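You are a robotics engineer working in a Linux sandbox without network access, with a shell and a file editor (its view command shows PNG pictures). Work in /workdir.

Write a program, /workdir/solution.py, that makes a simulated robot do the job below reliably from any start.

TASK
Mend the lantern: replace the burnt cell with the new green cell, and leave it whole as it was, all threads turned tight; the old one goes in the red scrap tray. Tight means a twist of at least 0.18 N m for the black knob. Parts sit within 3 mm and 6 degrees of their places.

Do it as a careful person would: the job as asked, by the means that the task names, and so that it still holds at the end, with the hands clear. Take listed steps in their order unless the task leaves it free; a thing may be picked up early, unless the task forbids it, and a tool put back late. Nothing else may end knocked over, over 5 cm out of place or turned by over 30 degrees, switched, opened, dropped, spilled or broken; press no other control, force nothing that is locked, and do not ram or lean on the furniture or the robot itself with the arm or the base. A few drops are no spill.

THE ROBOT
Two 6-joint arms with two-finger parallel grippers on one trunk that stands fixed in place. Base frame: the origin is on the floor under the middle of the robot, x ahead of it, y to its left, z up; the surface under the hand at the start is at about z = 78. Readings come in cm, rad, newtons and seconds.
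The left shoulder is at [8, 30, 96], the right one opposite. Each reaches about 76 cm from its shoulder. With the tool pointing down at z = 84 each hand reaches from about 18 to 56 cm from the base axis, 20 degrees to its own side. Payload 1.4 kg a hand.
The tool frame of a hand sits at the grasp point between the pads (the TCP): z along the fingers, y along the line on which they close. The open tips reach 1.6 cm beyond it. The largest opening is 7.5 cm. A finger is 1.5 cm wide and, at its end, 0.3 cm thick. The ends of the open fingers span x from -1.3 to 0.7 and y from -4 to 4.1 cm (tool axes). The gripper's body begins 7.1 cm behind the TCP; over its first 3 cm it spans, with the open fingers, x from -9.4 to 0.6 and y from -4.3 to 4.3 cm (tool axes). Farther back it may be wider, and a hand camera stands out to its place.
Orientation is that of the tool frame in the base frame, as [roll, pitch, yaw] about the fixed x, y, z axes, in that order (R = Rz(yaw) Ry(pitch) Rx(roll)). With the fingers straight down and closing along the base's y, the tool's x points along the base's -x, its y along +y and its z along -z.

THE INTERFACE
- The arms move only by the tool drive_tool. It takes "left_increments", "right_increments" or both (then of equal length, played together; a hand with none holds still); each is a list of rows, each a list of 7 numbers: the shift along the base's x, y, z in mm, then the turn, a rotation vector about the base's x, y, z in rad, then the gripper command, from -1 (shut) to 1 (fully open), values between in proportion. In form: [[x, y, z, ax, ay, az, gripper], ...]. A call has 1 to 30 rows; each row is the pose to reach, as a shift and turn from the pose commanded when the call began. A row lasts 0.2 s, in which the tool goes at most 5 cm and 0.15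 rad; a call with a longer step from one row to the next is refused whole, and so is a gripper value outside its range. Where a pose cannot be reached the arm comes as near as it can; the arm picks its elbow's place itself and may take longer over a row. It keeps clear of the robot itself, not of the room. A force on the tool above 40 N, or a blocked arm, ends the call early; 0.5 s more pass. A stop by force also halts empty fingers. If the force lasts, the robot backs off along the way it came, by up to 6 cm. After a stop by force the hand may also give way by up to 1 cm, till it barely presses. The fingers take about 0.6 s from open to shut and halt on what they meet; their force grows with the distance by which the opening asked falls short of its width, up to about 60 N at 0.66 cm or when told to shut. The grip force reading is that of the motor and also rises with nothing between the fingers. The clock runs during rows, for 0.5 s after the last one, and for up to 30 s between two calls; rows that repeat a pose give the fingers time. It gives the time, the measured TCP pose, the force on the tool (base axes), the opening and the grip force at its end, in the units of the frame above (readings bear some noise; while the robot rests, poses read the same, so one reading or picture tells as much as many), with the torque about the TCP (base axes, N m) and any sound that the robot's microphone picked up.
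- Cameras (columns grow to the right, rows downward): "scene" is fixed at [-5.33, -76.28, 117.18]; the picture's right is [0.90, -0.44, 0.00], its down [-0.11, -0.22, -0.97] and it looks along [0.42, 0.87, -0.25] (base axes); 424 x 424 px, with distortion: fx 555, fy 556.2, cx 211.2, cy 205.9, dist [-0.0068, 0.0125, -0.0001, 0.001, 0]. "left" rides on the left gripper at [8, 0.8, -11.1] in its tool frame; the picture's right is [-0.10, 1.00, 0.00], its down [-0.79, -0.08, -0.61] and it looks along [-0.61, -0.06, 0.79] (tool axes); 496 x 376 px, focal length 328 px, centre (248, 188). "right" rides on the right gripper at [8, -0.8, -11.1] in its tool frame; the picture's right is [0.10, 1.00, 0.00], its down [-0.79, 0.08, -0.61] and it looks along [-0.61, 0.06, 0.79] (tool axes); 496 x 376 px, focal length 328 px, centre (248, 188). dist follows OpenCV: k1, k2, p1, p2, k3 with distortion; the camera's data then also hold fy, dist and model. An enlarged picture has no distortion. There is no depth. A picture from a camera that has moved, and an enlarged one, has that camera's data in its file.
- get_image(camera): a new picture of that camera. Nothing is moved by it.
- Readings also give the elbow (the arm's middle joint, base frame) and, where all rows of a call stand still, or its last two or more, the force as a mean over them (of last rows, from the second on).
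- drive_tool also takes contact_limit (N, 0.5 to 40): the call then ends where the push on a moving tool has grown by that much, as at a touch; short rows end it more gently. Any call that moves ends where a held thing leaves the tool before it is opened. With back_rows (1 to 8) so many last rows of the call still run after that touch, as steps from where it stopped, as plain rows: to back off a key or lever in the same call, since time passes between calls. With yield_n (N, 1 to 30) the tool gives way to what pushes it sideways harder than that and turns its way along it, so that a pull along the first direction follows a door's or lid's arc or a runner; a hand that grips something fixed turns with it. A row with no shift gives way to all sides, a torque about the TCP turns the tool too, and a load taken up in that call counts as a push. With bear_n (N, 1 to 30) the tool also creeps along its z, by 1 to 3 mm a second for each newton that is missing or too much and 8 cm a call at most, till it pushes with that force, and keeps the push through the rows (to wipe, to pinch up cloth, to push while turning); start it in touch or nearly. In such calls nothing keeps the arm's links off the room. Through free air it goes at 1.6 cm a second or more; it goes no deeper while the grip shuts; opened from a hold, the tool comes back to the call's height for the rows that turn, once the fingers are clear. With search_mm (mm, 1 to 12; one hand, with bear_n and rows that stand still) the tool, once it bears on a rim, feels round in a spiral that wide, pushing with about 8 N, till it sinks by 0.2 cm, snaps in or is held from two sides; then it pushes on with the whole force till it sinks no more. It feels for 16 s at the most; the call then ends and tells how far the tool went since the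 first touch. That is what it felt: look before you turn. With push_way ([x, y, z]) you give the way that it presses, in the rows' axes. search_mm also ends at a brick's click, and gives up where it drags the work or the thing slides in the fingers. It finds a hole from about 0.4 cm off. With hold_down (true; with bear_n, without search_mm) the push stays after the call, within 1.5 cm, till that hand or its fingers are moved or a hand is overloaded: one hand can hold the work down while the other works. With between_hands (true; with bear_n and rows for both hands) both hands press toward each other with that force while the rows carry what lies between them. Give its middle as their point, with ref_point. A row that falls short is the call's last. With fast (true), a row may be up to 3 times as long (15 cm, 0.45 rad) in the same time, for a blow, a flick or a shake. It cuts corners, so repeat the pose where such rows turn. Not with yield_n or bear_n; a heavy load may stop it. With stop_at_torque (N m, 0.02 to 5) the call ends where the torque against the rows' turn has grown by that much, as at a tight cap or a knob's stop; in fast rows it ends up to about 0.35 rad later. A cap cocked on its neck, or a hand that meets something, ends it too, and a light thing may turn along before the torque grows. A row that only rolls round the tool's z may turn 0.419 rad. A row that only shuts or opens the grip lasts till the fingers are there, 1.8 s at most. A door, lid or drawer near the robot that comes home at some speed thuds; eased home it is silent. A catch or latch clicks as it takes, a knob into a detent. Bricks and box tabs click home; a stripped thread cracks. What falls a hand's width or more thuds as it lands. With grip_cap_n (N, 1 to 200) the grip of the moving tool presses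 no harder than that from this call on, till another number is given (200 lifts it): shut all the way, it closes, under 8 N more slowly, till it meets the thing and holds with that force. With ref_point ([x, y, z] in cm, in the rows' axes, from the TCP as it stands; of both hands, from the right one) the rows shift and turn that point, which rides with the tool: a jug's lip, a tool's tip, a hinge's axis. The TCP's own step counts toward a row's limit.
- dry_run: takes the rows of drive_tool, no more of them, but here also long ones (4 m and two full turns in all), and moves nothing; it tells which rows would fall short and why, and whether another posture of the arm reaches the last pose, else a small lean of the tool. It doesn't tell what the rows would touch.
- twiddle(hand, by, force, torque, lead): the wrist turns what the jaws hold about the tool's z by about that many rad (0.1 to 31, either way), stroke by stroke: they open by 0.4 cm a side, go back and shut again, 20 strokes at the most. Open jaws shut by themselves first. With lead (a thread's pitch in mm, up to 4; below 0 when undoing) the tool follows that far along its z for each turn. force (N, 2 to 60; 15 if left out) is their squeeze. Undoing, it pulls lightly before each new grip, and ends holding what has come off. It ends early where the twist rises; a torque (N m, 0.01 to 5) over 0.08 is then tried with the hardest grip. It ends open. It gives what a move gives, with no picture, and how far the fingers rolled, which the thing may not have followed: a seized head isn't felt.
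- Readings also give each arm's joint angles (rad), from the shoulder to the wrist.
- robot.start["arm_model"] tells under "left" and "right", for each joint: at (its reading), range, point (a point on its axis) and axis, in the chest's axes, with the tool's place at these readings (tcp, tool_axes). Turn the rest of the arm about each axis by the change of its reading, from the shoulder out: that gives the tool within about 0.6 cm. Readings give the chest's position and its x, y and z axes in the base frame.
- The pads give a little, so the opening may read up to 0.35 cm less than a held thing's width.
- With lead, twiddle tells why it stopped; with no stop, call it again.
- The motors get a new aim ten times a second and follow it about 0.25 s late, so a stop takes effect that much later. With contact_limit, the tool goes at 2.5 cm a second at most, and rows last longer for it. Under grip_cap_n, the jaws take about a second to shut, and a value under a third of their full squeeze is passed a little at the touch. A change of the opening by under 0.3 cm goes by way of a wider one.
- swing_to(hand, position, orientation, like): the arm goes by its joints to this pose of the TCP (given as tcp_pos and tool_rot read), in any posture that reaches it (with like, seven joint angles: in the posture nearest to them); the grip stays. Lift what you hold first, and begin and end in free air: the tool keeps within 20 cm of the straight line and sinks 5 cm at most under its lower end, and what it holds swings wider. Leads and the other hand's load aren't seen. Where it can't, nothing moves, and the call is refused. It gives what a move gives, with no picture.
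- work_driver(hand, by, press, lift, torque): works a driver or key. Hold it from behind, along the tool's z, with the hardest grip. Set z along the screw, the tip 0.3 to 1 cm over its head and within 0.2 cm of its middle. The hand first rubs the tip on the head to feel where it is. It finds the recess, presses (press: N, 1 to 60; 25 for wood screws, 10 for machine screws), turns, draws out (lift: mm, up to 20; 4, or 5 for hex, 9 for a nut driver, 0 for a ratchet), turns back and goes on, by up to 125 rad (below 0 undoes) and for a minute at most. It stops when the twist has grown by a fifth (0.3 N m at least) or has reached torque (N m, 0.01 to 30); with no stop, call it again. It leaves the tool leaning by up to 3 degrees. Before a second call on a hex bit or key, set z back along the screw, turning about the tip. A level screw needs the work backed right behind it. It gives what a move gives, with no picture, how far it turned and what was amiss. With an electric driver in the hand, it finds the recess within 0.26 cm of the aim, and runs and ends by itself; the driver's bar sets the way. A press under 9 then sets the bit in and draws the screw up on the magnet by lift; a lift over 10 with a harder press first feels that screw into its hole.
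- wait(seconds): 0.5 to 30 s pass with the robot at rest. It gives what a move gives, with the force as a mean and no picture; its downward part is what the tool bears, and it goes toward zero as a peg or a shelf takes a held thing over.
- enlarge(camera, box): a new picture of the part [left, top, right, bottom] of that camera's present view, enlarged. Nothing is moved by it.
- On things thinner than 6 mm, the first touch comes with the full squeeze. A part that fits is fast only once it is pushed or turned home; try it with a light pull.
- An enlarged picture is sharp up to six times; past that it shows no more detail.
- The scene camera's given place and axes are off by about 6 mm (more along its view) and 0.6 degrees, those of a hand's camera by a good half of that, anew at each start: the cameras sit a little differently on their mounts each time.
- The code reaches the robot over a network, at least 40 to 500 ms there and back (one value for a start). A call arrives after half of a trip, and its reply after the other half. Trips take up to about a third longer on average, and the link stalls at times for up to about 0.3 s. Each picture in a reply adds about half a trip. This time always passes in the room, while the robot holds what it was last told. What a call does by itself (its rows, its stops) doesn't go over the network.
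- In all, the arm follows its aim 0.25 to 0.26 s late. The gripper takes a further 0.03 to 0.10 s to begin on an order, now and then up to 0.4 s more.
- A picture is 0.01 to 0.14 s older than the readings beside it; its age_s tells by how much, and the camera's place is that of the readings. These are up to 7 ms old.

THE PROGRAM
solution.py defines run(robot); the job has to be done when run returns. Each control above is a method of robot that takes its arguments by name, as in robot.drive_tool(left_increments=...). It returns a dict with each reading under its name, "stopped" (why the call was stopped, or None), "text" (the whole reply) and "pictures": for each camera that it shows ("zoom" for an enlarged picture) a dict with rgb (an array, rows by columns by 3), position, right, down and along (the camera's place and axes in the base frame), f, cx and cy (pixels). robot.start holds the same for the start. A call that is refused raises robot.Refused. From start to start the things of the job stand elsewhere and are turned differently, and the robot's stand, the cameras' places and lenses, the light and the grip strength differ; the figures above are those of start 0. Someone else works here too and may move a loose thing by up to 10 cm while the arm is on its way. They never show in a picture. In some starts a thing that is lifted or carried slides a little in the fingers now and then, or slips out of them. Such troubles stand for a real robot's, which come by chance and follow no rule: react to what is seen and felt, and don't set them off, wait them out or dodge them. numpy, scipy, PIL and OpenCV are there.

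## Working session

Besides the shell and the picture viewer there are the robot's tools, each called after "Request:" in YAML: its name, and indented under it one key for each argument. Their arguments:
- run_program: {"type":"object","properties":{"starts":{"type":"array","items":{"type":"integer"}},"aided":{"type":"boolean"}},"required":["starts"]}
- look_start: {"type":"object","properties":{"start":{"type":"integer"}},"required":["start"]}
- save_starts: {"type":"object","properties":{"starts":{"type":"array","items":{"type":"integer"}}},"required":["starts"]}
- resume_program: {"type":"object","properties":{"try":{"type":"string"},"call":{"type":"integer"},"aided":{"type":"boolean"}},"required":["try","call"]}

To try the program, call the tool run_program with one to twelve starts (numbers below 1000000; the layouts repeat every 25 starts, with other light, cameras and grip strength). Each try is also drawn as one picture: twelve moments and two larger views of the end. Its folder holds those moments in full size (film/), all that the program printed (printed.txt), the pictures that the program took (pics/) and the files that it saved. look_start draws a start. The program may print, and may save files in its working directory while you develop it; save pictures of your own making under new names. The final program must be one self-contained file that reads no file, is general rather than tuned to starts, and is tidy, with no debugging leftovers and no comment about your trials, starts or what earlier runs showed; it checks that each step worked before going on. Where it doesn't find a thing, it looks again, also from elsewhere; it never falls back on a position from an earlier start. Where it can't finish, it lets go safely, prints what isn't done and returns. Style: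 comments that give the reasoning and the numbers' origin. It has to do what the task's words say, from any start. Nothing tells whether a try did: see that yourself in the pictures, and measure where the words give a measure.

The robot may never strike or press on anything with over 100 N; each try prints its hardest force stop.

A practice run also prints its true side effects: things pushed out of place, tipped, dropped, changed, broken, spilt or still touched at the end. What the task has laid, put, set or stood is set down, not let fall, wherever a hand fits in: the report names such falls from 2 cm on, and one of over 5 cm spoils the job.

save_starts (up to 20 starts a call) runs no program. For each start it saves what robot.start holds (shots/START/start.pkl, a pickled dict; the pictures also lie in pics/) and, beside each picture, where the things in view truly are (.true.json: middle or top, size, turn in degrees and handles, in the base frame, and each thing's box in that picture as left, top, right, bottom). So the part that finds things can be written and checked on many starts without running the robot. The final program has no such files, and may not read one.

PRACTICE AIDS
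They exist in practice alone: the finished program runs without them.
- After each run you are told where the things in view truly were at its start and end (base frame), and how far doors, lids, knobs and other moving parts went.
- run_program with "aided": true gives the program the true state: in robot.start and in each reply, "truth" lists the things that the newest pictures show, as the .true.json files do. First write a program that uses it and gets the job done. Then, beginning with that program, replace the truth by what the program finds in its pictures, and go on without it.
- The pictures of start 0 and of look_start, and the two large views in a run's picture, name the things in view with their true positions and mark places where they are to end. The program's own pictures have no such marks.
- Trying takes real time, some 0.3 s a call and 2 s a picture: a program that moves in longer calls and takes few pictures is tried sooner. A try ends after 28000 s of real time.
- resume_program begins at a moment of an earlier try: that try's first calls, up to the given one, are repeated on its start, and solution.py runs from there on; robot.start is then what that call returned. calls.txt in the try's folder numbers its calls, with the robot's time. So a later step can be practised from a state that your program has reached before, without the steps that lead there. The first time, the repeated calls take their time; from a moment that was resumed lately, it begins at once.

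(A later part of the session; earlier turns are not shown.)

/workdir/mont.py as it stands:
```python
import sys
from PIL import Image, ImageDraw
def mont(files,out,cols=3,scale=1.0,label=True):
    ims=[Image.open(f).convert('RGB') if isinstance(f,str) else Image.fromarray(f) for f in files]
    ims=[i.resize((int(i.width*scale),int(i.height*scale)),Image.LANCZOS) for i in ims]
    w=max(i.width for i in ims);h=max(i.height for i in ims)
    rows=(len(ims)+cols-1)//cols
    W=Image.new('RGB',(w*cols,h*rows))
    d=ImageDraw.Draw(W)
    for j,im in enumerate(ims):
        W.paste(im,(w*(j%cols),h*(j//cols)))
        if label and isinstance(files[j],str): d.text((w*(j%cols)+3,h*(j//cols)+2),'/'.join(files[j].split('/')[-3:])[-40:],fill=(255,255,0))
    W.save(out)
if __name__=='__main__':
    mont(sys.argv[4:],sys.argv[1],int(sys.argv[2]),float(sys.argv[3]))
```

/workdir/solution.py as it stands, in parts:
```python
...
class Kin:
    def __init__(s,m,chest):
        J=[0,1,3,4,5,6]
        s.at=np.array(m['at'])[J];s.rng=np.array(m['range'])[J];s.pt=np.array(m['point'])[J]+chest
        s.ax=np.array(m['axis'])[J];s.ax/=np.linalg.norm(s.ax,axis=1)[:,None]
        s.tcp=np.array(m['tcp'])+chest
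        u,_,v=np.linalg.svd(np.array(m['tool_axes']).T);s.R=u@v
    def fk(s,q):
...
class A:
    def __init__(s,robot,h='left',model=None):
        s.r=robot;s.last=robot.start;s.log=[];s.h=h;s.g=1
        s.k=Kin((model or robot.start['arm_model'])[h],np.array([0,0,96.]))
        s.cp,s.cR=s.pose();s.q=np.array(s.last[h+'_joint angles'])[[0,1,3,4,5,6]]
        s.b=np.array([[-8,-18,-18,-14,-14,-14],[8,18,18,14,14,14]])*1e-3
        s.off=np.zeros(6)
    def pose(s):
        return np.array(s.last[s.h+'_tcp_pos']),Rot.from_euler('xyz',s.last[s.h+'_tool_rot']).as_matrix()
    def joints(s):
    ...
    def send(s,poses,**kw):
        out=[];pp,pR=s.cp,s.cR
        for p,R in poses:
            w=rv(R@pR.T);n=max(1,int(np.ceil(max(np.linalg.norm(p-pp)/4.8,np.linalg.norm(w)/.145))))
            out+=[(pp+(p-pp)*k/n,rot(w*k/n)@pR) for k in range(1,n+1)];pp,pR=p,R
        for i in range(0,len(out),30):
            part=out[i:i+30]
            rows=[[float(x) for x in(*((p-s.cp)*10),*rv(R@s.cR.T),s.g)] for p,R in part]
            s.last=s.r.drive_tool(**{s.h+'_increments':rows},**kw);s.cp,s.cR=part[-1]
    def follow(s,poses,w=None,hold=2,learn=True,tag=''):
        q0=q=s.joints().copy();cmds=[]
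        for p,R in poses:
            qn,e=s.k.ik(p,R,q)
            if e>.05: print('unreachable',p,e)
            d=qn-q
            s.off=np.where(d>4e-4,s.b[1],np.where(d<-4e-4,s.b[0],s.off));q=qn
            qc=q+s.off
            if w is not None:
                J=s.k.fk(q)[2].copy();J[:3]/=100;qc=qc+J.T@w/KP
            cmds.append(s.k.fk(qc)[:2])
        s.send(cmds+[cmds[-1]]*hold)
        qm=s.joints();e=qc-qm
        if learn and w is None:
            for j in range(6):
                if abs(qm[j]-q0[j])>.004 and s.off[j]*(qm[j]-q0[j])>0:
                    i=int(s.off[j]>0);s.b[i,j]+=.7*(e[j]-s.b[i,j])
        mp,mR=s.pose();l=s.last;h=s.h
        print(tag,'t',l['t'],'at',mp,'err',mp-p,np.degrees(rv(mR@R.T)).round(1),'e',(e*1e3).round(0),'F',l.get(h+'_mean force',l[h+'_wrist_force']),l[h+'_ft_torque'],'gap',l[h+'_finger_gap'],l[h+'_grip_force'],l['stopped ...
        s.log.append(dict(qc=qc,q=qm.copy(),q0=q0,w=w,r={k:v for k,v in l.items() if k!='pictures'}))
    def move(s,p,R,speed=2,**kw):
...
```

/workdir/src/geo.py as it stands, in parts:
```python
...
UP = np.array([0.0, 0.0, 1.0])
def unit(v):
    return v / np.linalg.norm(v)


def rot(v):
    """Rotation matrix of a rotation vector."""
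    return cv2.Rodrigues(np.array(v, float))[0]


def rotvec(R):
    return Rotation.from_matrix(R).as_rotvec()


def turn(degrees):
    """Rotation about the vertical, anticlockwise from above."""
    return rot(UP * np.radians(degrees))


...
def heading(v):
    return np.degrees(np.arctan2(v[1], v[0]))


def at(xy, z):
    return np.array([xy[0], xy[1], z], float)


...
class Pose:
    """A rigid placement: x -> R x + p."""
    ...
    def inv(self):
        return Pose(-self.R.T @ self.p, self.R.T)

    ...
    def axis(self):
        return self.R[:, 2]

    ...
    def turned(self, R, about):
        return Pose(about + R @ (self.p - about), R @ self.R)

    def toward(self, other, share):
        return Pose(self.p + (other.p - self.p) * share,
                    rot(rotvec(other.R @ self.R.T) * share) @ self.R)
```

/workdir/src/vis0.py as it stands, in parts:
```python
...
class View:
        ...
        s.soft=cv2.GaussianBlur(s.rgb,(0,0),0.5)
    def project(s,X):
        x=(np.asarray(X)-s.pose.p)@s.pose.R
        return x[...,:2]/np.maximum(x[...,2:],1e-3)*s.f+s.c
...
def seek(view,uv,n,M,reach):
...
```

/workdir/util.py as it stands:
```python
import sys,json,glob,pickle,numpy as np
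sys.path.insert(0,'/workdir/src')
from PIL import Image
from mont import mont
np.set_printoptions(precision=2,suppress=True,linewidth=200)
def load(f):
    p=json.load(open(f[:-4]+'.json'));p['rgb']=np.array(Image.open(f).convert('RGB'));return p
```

View /workdir/m.png

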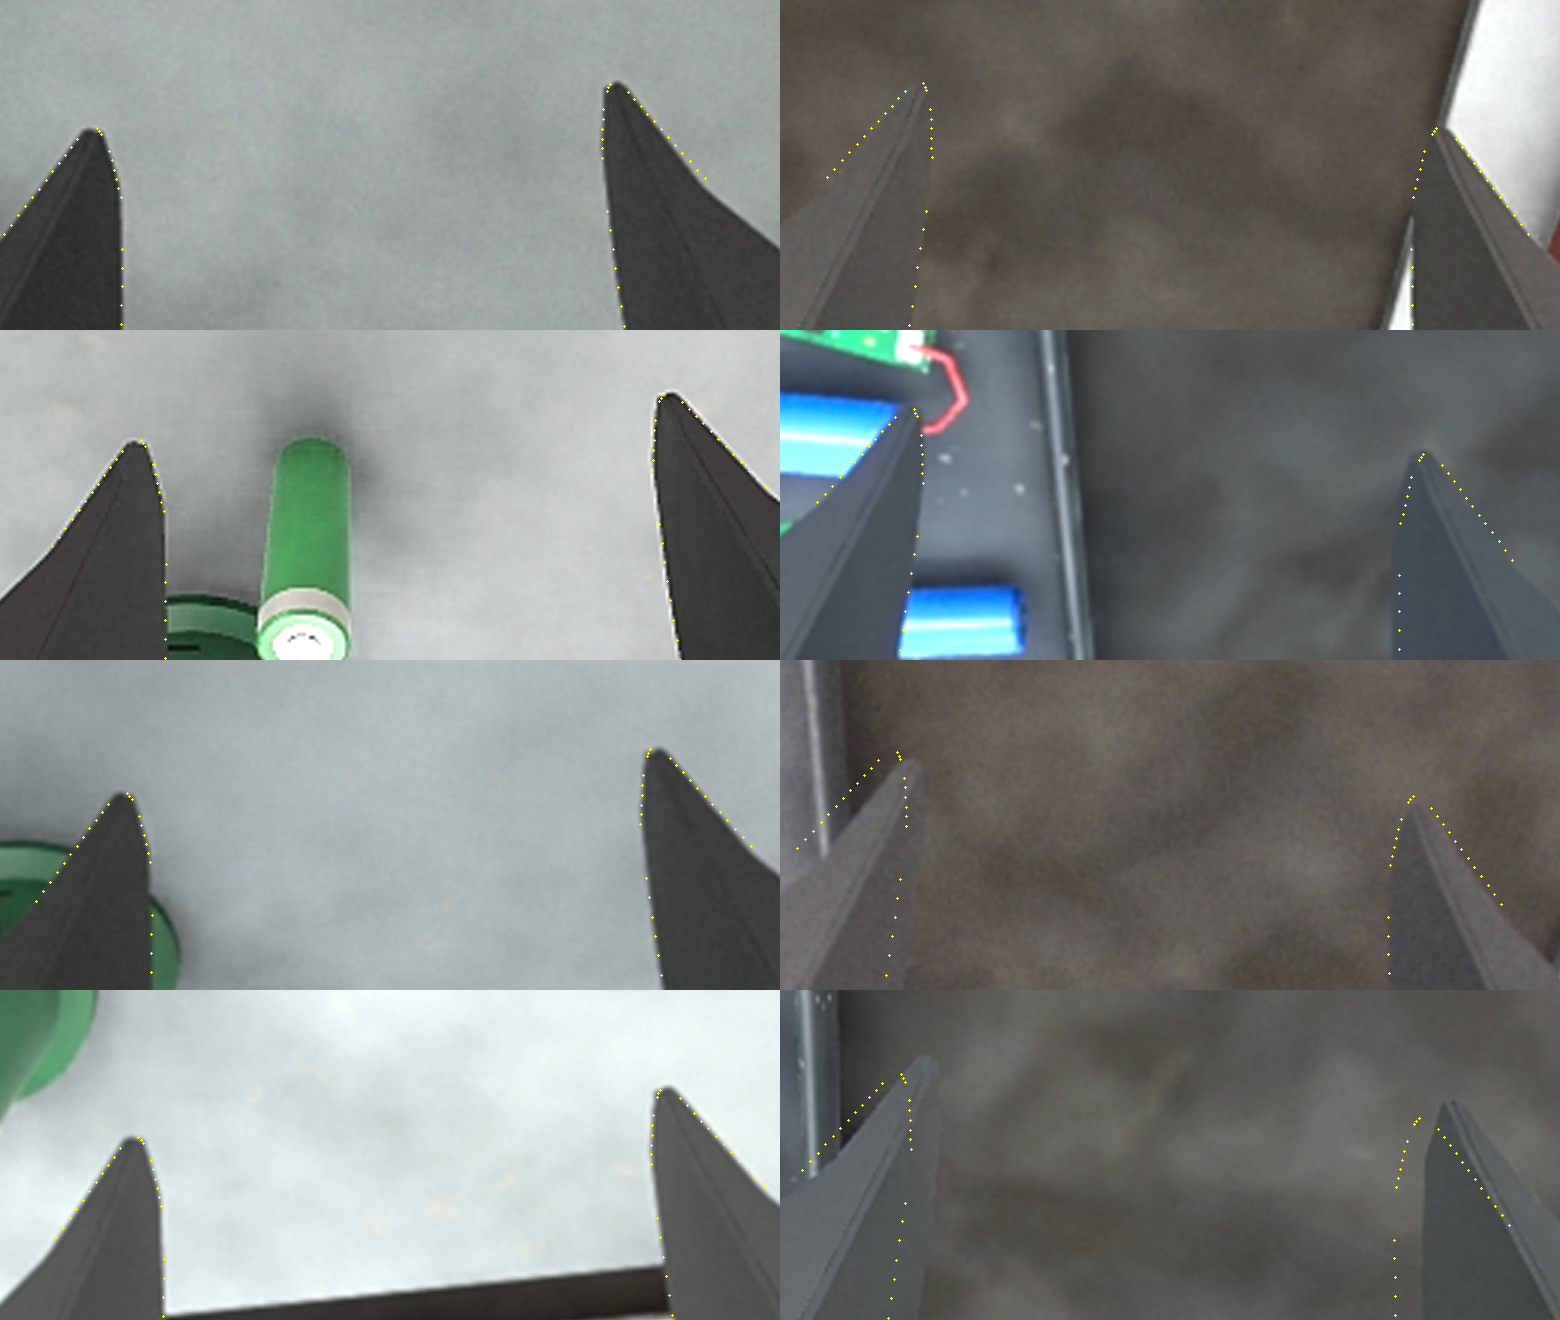

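```bash
cd /workdir; cat > src/arm.py <<'E'
from geo import *
from vis0 import *

DEG = np.pi / 180


class Chain:
    """The six real joints of an arm (the third of the seven listed never moves)."""

    def __init__(self, model, chest):
        real = [0, 1, 3, 4, 5, 6]
        self.zero, self.range = (np.array(model[k])[real] for k in ("at", "range"))
        self.points = chest(np.array(model["point"])[real])
        self.axes = np.array([unit(chest.R @ a) for a in np.array(model["axis"])[real]])
        u, _, v = np.linalg.svd(np.array(model["tool_axes"]).T)
        self.tool = chest @ Pose(model["tcp"], u @ v)

    def forward(self, q):
        """Tool pose, Jacobian, and a point on each joint's axis."""
        R, t, points, axes = np.eye(3), np.zeros(3), np.zeros((6, 3)), np.zeros((6, 3))
        for j in range(6):
            points[j], axes[j] = R @ self.points[j] + t, R @ self.axes[j]
            R = R @ rot(self.axes[j] * (q[j] - self.zero[j]))
            t = points[j] - R @ self.points[j]
        tool = Pose(t, R) @ self.tool
        return tool, np.vstack([np.cross(axes, tool.p - points).T, axes.T]), points

    def inverse(self, goal, q):
        """Joint angles near q for a pose, and by how much (about cm) they miss it."""
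        weight = np.array([1, 1, 1, 20, 20, 20.0])
        for _ in range(30):
            tool, J, _ = self.forward(q)
            miss = np.r_[goal.p - tool.p, rotvec(goal.R @ tool.R.T)] * weight
            if np.linalg.norm(miss) < 1e-3:
                break
            J = J * weight[:, None]
            step = np.linalg.solve(J.T @ J + 0.05 * np.eye(6), J.T @ miss)
            q = np.clip(q + step * min(1, 0.4 / np.abs(step).max()), *self.range.T)
        return q, np.linalg.norm(miss)

    def loads(self, q, push):
        """Joint torques (N m) from the links' weight, and those it takes to push with the tool."""
        tool, J, p = self.forward(q)
        centres = np.array([p[0], (p[1] + p[2]) / 2, (p[2] + p[3]) / 2, (p[3] + p[4]) / 2,
                            p[5], tool([-3.5, 0, -9])])
        kg = np.array([0, 1.4, 1.0, 0.45, 0.4, 0.6])
        moments = np.array([kg[j:] @ (centres[j:] - p[j]) for j in range(6)]) / 100
        return (np.cross(moments, -9.81 * UP) * J[3:].T).sum(1), J[:3].T @ push / 100


OFFSET, FLEX, BASE, MOUNT, SPOT = slice(0, 6), slice(6, 8), slice(8, 11), slice(11, 17), slice(17, 19)
ERROR_MEAN = np.r_[np.zeros(6), 0.05 * DEG, 1.4 * DEG, 0.5, 0.3 * DEG, 1.2 * DEG, np.zeros(8)]
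ERROR_SPREAD = np.r_[np.array([0.01, 1.5, 1.5, 5, 3, 4]) * DEG, 0.1 * DEG, 0.6 * DEG,
                     1.5, DEG, DEG, 0.25, 0.25, 0.35, [0.4 * DEG] * 3, 50, 50]
PLAY = np.array([0.22, 0.05, 0.05, 0.1, 0.12, 0.12]) * DEG
STIFFNESS = np.array([80, 80, 80, 10, 10, 10.0])
FRICTION = np.array([8, 18, 18, 14, 14, 14]) * 1e-3
NO_PUSH = np.zeros(3)
FINGER = np.array([[0.3, 1.1, -1.8], [0.63, 0.18, 1.6], [0.38, 0, 1.6], [-0.82, -0.02, 1.38], [-3.7, 0.08, -2.2]])
BOARD_Z = 78.8


class Hand:
    def __init__(self, robot, side, start):
        self.robot, self.side = robot, side
        chest = Pose(start["chest position"], np.array(start["chest axes"]).T)
        self.chain = Chain(start["arm_model"][side], chest)
        self.shoulder = self.chain.points[0]
        self.q = np.array(start[side + "_joint angles"])[[0, 1, 3, 4, 5, 6]]
        self.errors, self.cov = ERROR_MEAN.copy(), np.diag(ERROR_SPREAD ** 2)
        self.drag = np.array([-FRICTION, FRICTION])
        self.way, self.slack, self.push, self.jaws = np.zeros(6), np.zeros(6), NO_PUSH, 1.0
        self.take(start)
        self.command = self.read

    def take(self, reply):
        side = self.side
        self.reply, self.gap = reply, reply[side + "_finger_gap"]
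        self.read = Pose(reply[side + "_tcp_pos"],
                         Rotation.from_euler("xyz", reply[side + "_tool_rot"]).as_matrix())
        q = self.chain.inverse(self.read, self.q)[0]
        self.slack = np.clip(self.slack + self.q - q, -PLAY, PLAY)
        self.q = q

    def base(self, errors):
        dz, *tilt = errors[BASE]
        return Pose(UP * dz).turned(rot([*tilt, 0]), self.shoulder + UP * dz)

    def bend(self, q, push, errors):
        weight, pushing = self.chain.loads(q, push)
        return errors[OFFSET] + np.repeat(errors[FLEX], 3) * (weight - pushing)

    def tool(self, errors=None):
        errors = self.errors if errors is None else errors
        links = self.q + self.slack + self.bend(self.q, self.push, errors)
        return self.base(errors) @ self.chain.forward(links)[0]

    def motors(self, goal, q, push=NO_PUSH):
        miss = 0
        for _ in range(2):
            bend = self.bend(q, push, self.errors)
            links, miss = self.chain.inverse(self.base(self.errors).inv() @ goal, q + bend)
            q = links - bend
        spare = np.min([q - self.chain.range[:, 0], self.chain.range[:, 1] - q]) - 10 * miss
        return q, spare

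    def send(self, commands, fast=False, **options):
        rows, last, reach = [], self.command, 2.9 if fast else 0.97
        for goal in commands:
            steps = max(np.linalg.norm(goal.p - last.p) / 5, np.linalg.norm(rotvec(goal.R @ last.R.T)) / 0.15)
            n = int(steps / reach) + 1
            rows += [last.toward(goal, (k + 1) / n) for k in range(n)]
            last = goal
        for first in range(0, len(rows), 30):
            part, origin = rows[first:first + 30], self.command
            increments = [[*map(float, (r.p - origin.p) * 10), *map(float, rotvec(r.R @ origin.R.T)), self.jaws]
                          for r in part]
            if fast:
                options["fast"] = True
            self.take(self.robot.drive_tool(**{self.side + "_increments": increments}, **options))
            self.command = part[-1]
            if self.reply["stopped"]:
                self.command = self.read
                return False
        return True

    def follow(self, goals, push=NO_PUSH, rest=2, fast=False):
        before = self.q
        q, commands = self.q + self.slack, []
        for goal in goals:
            ahead, spare = self.motors(goal, q, push)
            if spare < -0.5:
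                print('unreachable', goal.p, spare)
            self.way = np.where(np.abs(ahead - q) > 5e-4, np.sign(ahead - q), self.way)
            q = ahead
            aim = q + self.way * PLAY + np.where(self.way > 0, self.drag[1], self.drag[0]) * np.abs(self.way)
            aim = aim + self.chain.loads(q, push)[1] / STIFFNESS
            commands.append(self.chain.forward(aim)[0])
        self.push = push
        done = self.send(commands + commands[-1:] * rest, fast)
        if done and not push.any():
            for j in np.flatnonzero((self.q - before) * self.way > 0.003):
                k = int(self.way[j] > 0)
                self.drag[k, j] += 0.6 * np.clip(aim[j] - self.q[j] - self.drag[k, j], -0.006, 0.006)
        log('follow', self, goal=goal, aim=aim, before=before, want=q)
        return done

    def go(self, goal, step=3.0, **options):
        here = self.tool()
        n = int(max(np.linalg.norm(goal.p - here.p) / step, np.linalg.norm(rotvec(goal.R @ here.R.T)) / 0.11)) + 1
        shares = np.arange(1, n + 1) / n
        if n > 2:
            shares = np.r_[shares[:-1], 1 - 0.4 / n, 1 - 0.1 / n, 1]
        return self.follow([here.toward(goal, s) for s in shares], **options)

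    def settle(self, goal, within=0.12, tries=3):
        for _ in range(tries):
            if np.linalg.norm(self.tool().p - goal.p) < within and np.linalg.norm(rotvec(goal.R @ self.tool().R.T)) < DEG:
                break
            self.go(goal, 1.5)

    def open(self, gap):
        self.jaws = float(np.clip(gap / 3.75 - 1, -1, 1))
        self.send([self.command])

    def shut(self, force):
        self.jaws = -1.0
        self.send([self.command], grip_cap_n=force)

    def camera(self, view, errors=None):
        errors = self.errors if errors is None else errors
        mount = errors[MOUNT]
        return self.tool(errors) @ self.read.inv() @ view.read @ Pose(mount[:3], rot(mount[3:]))

    def look(self, at=None, radius=None):
        if at is None:
            self.take(self.robot.get_image(camera=self.side))
            picture = self.reply["pictures"][self.side]
        else:
            self.wide.pose = self.tool() @ self.eye
            u, v = self.wide.project(at)
            w, h = self.wide.w, self.wide.h
            share = np.clip(2 * radius * self.wide.f[0] / np.linalg.norm(at - self.wide.pose.p) / h, 1 / 6, 1)
            left, top = np.clip(u - w * share / 2, 0, w * (1 - share)), np.clip(v - h * share / 2, 0, h * (1 - share))
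            self.take(self.robot.enlarge(camera=self.side, box=[int(left), int(top), int(left + w * share), int(top + h * share)]))
            picture = self.reply["pictures"]["zoom"]
        view = View(picture)
        view.pose = self.camera(view)
        self.eye = self.tool().inv() @ view.pose
        if at is None:
            self.wide = View(picture)
        tool, g = self.tool(), self.gap / 2
        for side in (-1, 1):
            outline = np.array([(0.8, g - 0.15, 1.8), (-1, g - 0.15, 1.6), (0.8, g + 0.4, 1.8), (0.9, g - 0.2, -6), (0.9, g + 3.2, -6), (-9, g - 0.2, -6)])
            cv2.fillConvexPoly(view.hidden, cv2.convexHull(view.project(tool(outline * [1, side, 1])).round().astype(np.int32)), 1)
        front = [(x, y, -6) for x in (0.9, -9.4) for y in (-7, 7)]
        cv2.fillConvexPoly(view.hidden, cv2.convexHull(view.project(tool(front)).round().astype(np.int32)), 1)
        log('look', self, pic=picture, pose=view.pose)
        return view

    def learn(self, miss, rounds=2):
        """Iterated Kalman update; miss(errors) is a residual in units of its own spread."""
        x, prior = self.errors.copy(), self.errors
        for _ in range(rounds):
            r = miss(x)
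            J = np.array([miss(x + e * 1e-4) - r for e in np.eye(len(x))]).T / 1e-4
            gain = self.cov @ J.T @ np.linalg.inv(J @ self.cov @ J.T + np.eye(len(r)))
            x = prior - gain @ (r + J @ (prior - x))
        self.errors, self.cov = x, self.cov - gain @ J @ self.cov

    def learn_mount(self, view):
        points, ways = [], []
        for side in (-1, 1):
            corners = (FINGER + [0, self.gap / 2, 0]) * [1, side, 1]
            for a, b, n in zip(corners, corners[1:], (12, 3, 6, 12)):
                points.append(np.linspace(a, b, n + 2)[1:-1])
                ways.append(np.tile(unit(a - b) * side, (n, 1)))
        points, ways = np.vstack(points), np.vstack(ways)
        nominal = self.read.inv() @ view.read

        def pixels(mount, X=points):
            return view.project(X, nominal @ Pose(mount[:3], rot(mount[3:])))

        mount, prior = self.errors[MOUNT].copy(), np.diag(ERROR_SPREAD[MOUNT] ** -2.0)
        for reach in (16, 12, 8, 5, 3, 2):
            uv = pixels(mount)
            normals = (pixels(mount, points + ways * 0.01) - uv)[:, ::-1] * [1, -1]
            normals /= np.linalg.norm(normals, axis=1)[:, None]
            offsets, strength = seek(view, uv, normals, np.full(len(uv), "dark"), reach)
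            J = np.array([((pixels(mount + e * 1e-4) - uv) * normals).sum(1) / 1e-4 for e in np.eye(6)]).T
            step = np.zeros(6)
            for scale in (reach, reach / 2, max(0.5, reach / 4)):
                weight = np.clip((strength - 0.03) / 0.08, 0, 1) / (1 + ((offsets - J @ step) / scale) ** 2) ** 2
                step = np.linalg.solve(J.T @ (J * weight[:, None]) + prior, J.T @ (weight * offsets) - prior @ mount)
            mount += step
        good = (np.abs(offsets - J @ step) < 0.7) & (strength > 0.08)
        if min(part.mean() for part in np.split(good, 2)) < 0.55:
            return False
        self.learn(lambda x: ((pixels(x[MOUNT]) - uv) * normals).sum(1)[good] - offsets[good])
        return True

    def learn_upright(self, view, pose, height=9.0):
        seen = view.pose.inv() @ pose

        def miss(x):
            found = self.camera(view, x) @ seen
            return np.r_[(found([0, 0, height]) - at(x[SPOT], BOARD_Z + height)) / 0.1, found.axis[:2] / (0.3 * DEG)]

        self.learn(miss)
        view.pose = self.camera(view)
        return view.pose @ seen

    def forget_spot(self, spread):
        self.cov[SPOT, SPOT] += np.eye(2) * spread ** 2

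    def aimed(self, point, yaw, lean, pinch=(0, 0, 0), about=None):
        """Tool pose with `pinch` at a point; yaw counts from the direction away from the shoulder."""
        R = turn(heading((point if about is None else about) - self.shoulder) + yaw) @ rot([0, -lean * DEG, 0]) @ np.diag([-1.0, 1, -1])
        return Pose(point - R @ pinch, R)
E
python3 - <<'E'
s=open('/workdir/src/vis0.py').read()
s=s.replace("""    def project(s,X):
        x=(np.asarray(X)-s.pose.p)@s.pose.R""","""    def project(s,X,pose=None):
        pose=pose or s.pose;x=(np.asarray(X)-pose.p)@pose.R""")
open('/workdir/src/vis0.py','w').write(s)
E
cat > src/devlog.py <<'E'
import pickle, time
np.set_printoptions(precision=2,suppress=True,linewidth=220)
LOG=[]
def log(kind,h,**kw):
    r={k:v for k,v in h.reply.items() if k not in('pictures','arm_model')}
    d=dict(kind=kind,side=h.side,r=r,q=h.q.copy(),slack=h.slack.copy(),way=h.way.copy(),push=h.push,errors=h.errors.copy(),drag=h.drag.copy(),tool=h.tool(),**kw)
    d={k:((v.p,v.R) if isinstance(v,Pose) else v) for k,v in d.items()}
    if 'pic' in d: d['pic']={k:v for k,v in d['pic'].items() if k!='rgb'}
    with open('log.pkl','ab') as f: pickle.dump(d,f)
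    if kind=='follow':
        T=h.tool();g=kw['goal']
        note('   mv t',r['t'],'at',T.p,'err',T.p-g.p,np.degrees(rotvec(T.R@g.R.T)).round(1),'e',((kw['aim']-h.q)*1e3).round(0),'F',r.get(h.side+'_mean force',r[h.side+'_wrist_force']),r[h.side+'_ft_torque'],'gap',h.gap,r['stopped'] or '',[x for x in r['text'].split('\n') if not x.startswith(('left_','right_','chest','t:','left joints'))] or '')
def note(*a):
    with open('notes.txt','a') as f: print(*a,file=f)
def tru(h,*names):
    return ' | '.join(f"{t['name']} {t.get('centre')} {t.get('yaw')} {t.get('tilt')}" for t in h.reply.get('truth',[]) if any(n in t['name'] for n in names) and 'centre' in t)
def T(r,name):
    return ([t for t in r['truth'] if name in t['name']]+[None])[0]
E
cat > build.py <<'E'
import sys,re
out=''
for f in sys.argv[1:]:
    s=open('src/'+f+'.py').read()
    s=re.sub(r'^from (geo|vis0|vision|arm|devlog|parts|job) import \*\n','',s,flags=re.M)
    out+=s.strip('\n')+'\n\n\n'
open('solution.py','w').write(out.rstrip('\n')+'\n')
E
cat > t9.py <<'E'
from util import *
from arm import *
s=pickle.load(open('shots/0/start.pkl','rb'))
h=Hand(None,'left',s)
for r in(28,33,38,43,49.5):
  for z in (93.4,101):
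    out=[]
    for lean in(0,5,10,15,20,25,30,35,45):
        P=at(h.shoulder[:2]+[r,0],z);rng=[]
        for sg in(-1,1):
            q=h.q.copy();y=0
            while y<130:
                q,sp=h.motors(h.aimed(P,sg*y,lean,(-.45,0,.4)),q)
                if sp<.06:break
                y+=5
            rng.append(y-5)
        out.append(f'{lean}:{rng}')
    print(r,z,*out)
print(h.chain.range)
E
python3 t9.py
```

```text
28 93.4 0:[120, 120] 5:[115, 115] 10:[115, 115] 15:[110, 110] 20:[105, 105] 25:[105, 105] 30:[100, 100] 35:[95, 95] 45:[85, 85]
28 101 0:[120, 120] 5:[115, 115] 10:[100, 100] 15:[90, 95] 20:[90, 90] 25:[85, 85] 30:[80, 85] 35:[80, 80] 45:[75, 75]
33 93.4 0:[120, 120] 5:[115, 115] 10:[115, 115] 15:[110, 110] 20:[105, 110] 25:[105, 105] 30:[100, 100] 35:[95, 95] 45:[90, 90]
33 101 0:[-5, -5] 5:[100, 100] 10:[90, 90] 15:[85, 85] 20:[85, 85] 25:[85, 85] 30:[80, 80] 35:[80, 80] 45:[75, 75]
38 93.4 0:[115, 120] 5:[115, 115] 10:[115, 115] 15:[110, 110] 20:[110, 110] 25:[105, 105] 30:[100, 100] 35:[95, 95] 45:[90, 90]
38 101 0:[-5, -5] 5:[-5, -5] 10:[65, 65] 15:[75, 75] 20:[75, 75] 25:[75, 75] 30:[75, 80] 35:[75, 75] 45:[75, 75]
43 93.4 0:[-5, -5] 5:[115, 115] 10:[115, 115] 15:[110, 110] 20:[100, 100] 25:[95, 95] 30:[90, 90] 35:[90, 90] 45:[85, 85]
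43 101 0:[-5, -5] 5:[-5, -5] 10:[-5, -5] 15:[50, 50] 20:[60, 60] 25:[65, 65] 30:[70, 70] 35:[70, 70] 45:[75, 75]
49.5 93.4 0:[-5, -5] 5:[-5, -5] 10:[-5, -5] 15:[60, 60] 20:[70, 70] 25:[70, 75] 30:[75, 75] 35:[75, 75] 45:[75, 75]
49.5 101 0:[-5, -5] 5:[-5, -5] 10:[-5, -5] 15:[-5, -5] 20:[-5, -5] 25:[40, 40] 30:[50, 50] 35:[60, 60] 45:[65, 65]
[[-2.58  3.02]
 [-1.54  2.06]
 [ 0.03  3.05]
 [-1.54  1.54]
 [ 0.03  3.11]
 [-2.06  2.06]]
```

```bash
cd /workdir; cat > src/ex1.py <<'E'
BODY=[(0,.05,3.66,3.66,'green'),(.05,.6,3.66,3.0,'green'),(.6,4.8,3,3,'green')]
SLEEVE=[(4.8,7.35,3,3,'green')]
GLOBE=[(7.35,11.8,2.7,2.7,None)]
HAT=[(11.8,11.85,3.5,3.5,'green'),(11.85,12.7,3.5,1.19,'green'),(12.7,13.8,1.19,1.19,'green')]
def KNOB(d,m='dark'): return [(13.8+d,15.2+d,1.38,1.38,m),(15.2+d,15.5+d,1.38,.3,m)]
PINCH=np.array([-.45,0,.4])
class Job:
    def __init__(s,robot):
        s.robot=robot;s.h=Hand(robot,'left',robot.start);s.rise=0
    def checkpoint(s,name):
        r=s.robot;s.robot=s.h.robot=None;rep=s.h.reply;s.h.reply=None;w=s.h.wide;s.h.wide=None
        pickle.dump({k:v for k,v in s.__dict__.items()},open(f'cp_{name}.pkl','wb')) if 0 else None
        def plain(x):
            if isinstance(x,(Pose,Chain,Hand)): return (type(x).__name__,{k:plain(v) for k,v in x.__dict__.items()})
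            return x
        pickle.dump({k:plain(v) for k,v in s.__dict__.items()},open(f'cp_{name}.pkl','wb'))
        s.robot=s.h.robot=r;s.h.reply=rep;s.h.wide=w;note('CHECKPOINT',name,rep['t'])
    def see(s,shape,window=0,sig=(1,4),learn=True,height=9):
        h=s.h;v=h.look();p=s.L
        for w in([window,15] if window>30 else [window]):
            b,res=fit(v,[(shape,p)],[0],window=w,sig=sig,reaches=(14,12,10,8,6,4,3,2.5,2.5) if window else (10,8,6,4,3,2.5));p=b[0][1]
        pre=p
        if res['share']>.5:
            if learn: p=h.learn_upright(v,p,height)
            s.L=p
        note('see',round(res['share'],2),res['n'],round(res['rms'],2),'pre',pre([0,0,14.6]),np.degrees(pre.axis[:2]),'post',p([0,0,14.6]),np.degrees(p.axis[:2]),tru(h,'knob','body'))
        return v
    def view_from(s,point,yaw,lean,d):
        h=s.h;R=h.aimed(point,yaw,lean).R
        h.go(Pose(point-R@(h.eye.p+h.eye.axis*d),R),3.5,rest=1)
    def begin(s):
        h=s.h;v=h.look();note('mount',h.learn_mount(v),h.errors[MOUNT])
        L=np.array(T(s.robot.start,'lantern body')['centre']);s.L=Pose(at(L,78.8));h.errors[SPOT]=L[:2]
        h.go(h.aimed(h.tool().p+[-4,0,11],0,15));h.look()
        h.go(h.aimed(np.array([29,24,104.]),-10,10));h.look()
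        for y,l,d in[(0,20,32),(-45,25,28),(0,3,28),(45,25,28),(0,30,26)]:
            s.view_from(s.L([0,0,8.5]),y,l,d);s.see(BODY+SLEEVE+GLOBE+HAT+KNOB(0),70 if d==32 else 40,(2,8))
        note('errors',np.degrees(h.errors[:8]),h.errors[8],np.degrees(h.errors[9:11]),h.errors[11:14])
        best=(0,0)
        for lean in(15,20,25,30):
            span=100
            for sg in(-1,1):
                q=h.q
                for y in range(0,105,5):
                    q,sp=h.motors(h.aimed(s.L([0,0,15.6]),sg*y,lean,PINCH),q)
                    if sp<.1: span=min(span,y-5);break
            if span>best[0]+5:best=(span,lean)
        s.span,s.lean=best;note('span',best)
    def G(s,yaw,dz=0): return s.h.aimed(s.L([0,0,14.55+s.rise])+UP*dz,yaw,s.lean,PINCH)
    def arc(s,a,b,step,**kw):
        n=int(abs(b-a)/step)+1;f=np.r_[0,np.arange(1,n)/n,1-.3/n,1]
        return s.h.follow([s.G(a+(b-a)*k) for k in f],**kw)
    def undo(s):
        h=s.h;sp=s.span
        h.go(s.G(0,4));s.see(BODY+SLEEVE+GLOBE+HAT+KNOB(0),20);h.go(s.G(0),1.5);s.see(BODY+SLEEVE+GLOBE+HAT+KNOB(0),20);s.arc(0,-sp,7.5);turns=0
        for i in range(40):
            h.forget_spot(.3);s.see(BODY+SLEEVE+GLOBE+HAT+KNOB(s.rise,None),20)
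            k,b=T(h.reply,'knob'),T(h.reply,'body')
            if k and b: s.rise=k['centre'][2]-b['centre'][2]-7.25
            h.settle(s.G(-sp),tries=2)
            h.shut(60 if i==0 else 25)
            push=-UP*(20 if i==0 else 6)
            if i==0:h.follow([s.G(-sp)],push)
            s.arc(-sp,sp,6,push=push,rest=1);turns+=sp/180
            h.follow([s.G(sp)],rest=0)
            if turns>4:
                h.go(s.G(sp,.7));h.look();k,b=T(h.reply,'knob'),T(h.reply,'body');note('lift',turns,tru(h,'knob','body'))
                if k['centre'][2]-b['centre'][2]-7.25>s.rise+.35 and b['centre'][2]<86.35: s.yaw=sp;note('FREE',turns);return
                h.go(s.G(sp))
            h.open(5.5);s.arc(sp,-sp,12,fast=True)
def run(robot):
    j=Job(robot);t=time.time();j.begin();j.checkpoint('begun');j.undo();j.checkpoint('free');h=j.h
    h.go(j.G(j.yaw,2.5),1);h.look();h.look(h.tool().p-UP*2,4);note(tru(h,'knob','body'));j.checkpoint('lifted');print(time.time()-t)
E
python3 build.py geo vis0 arm devlog ex1; python3 -c "import solution"
```

```text
(no output)
```

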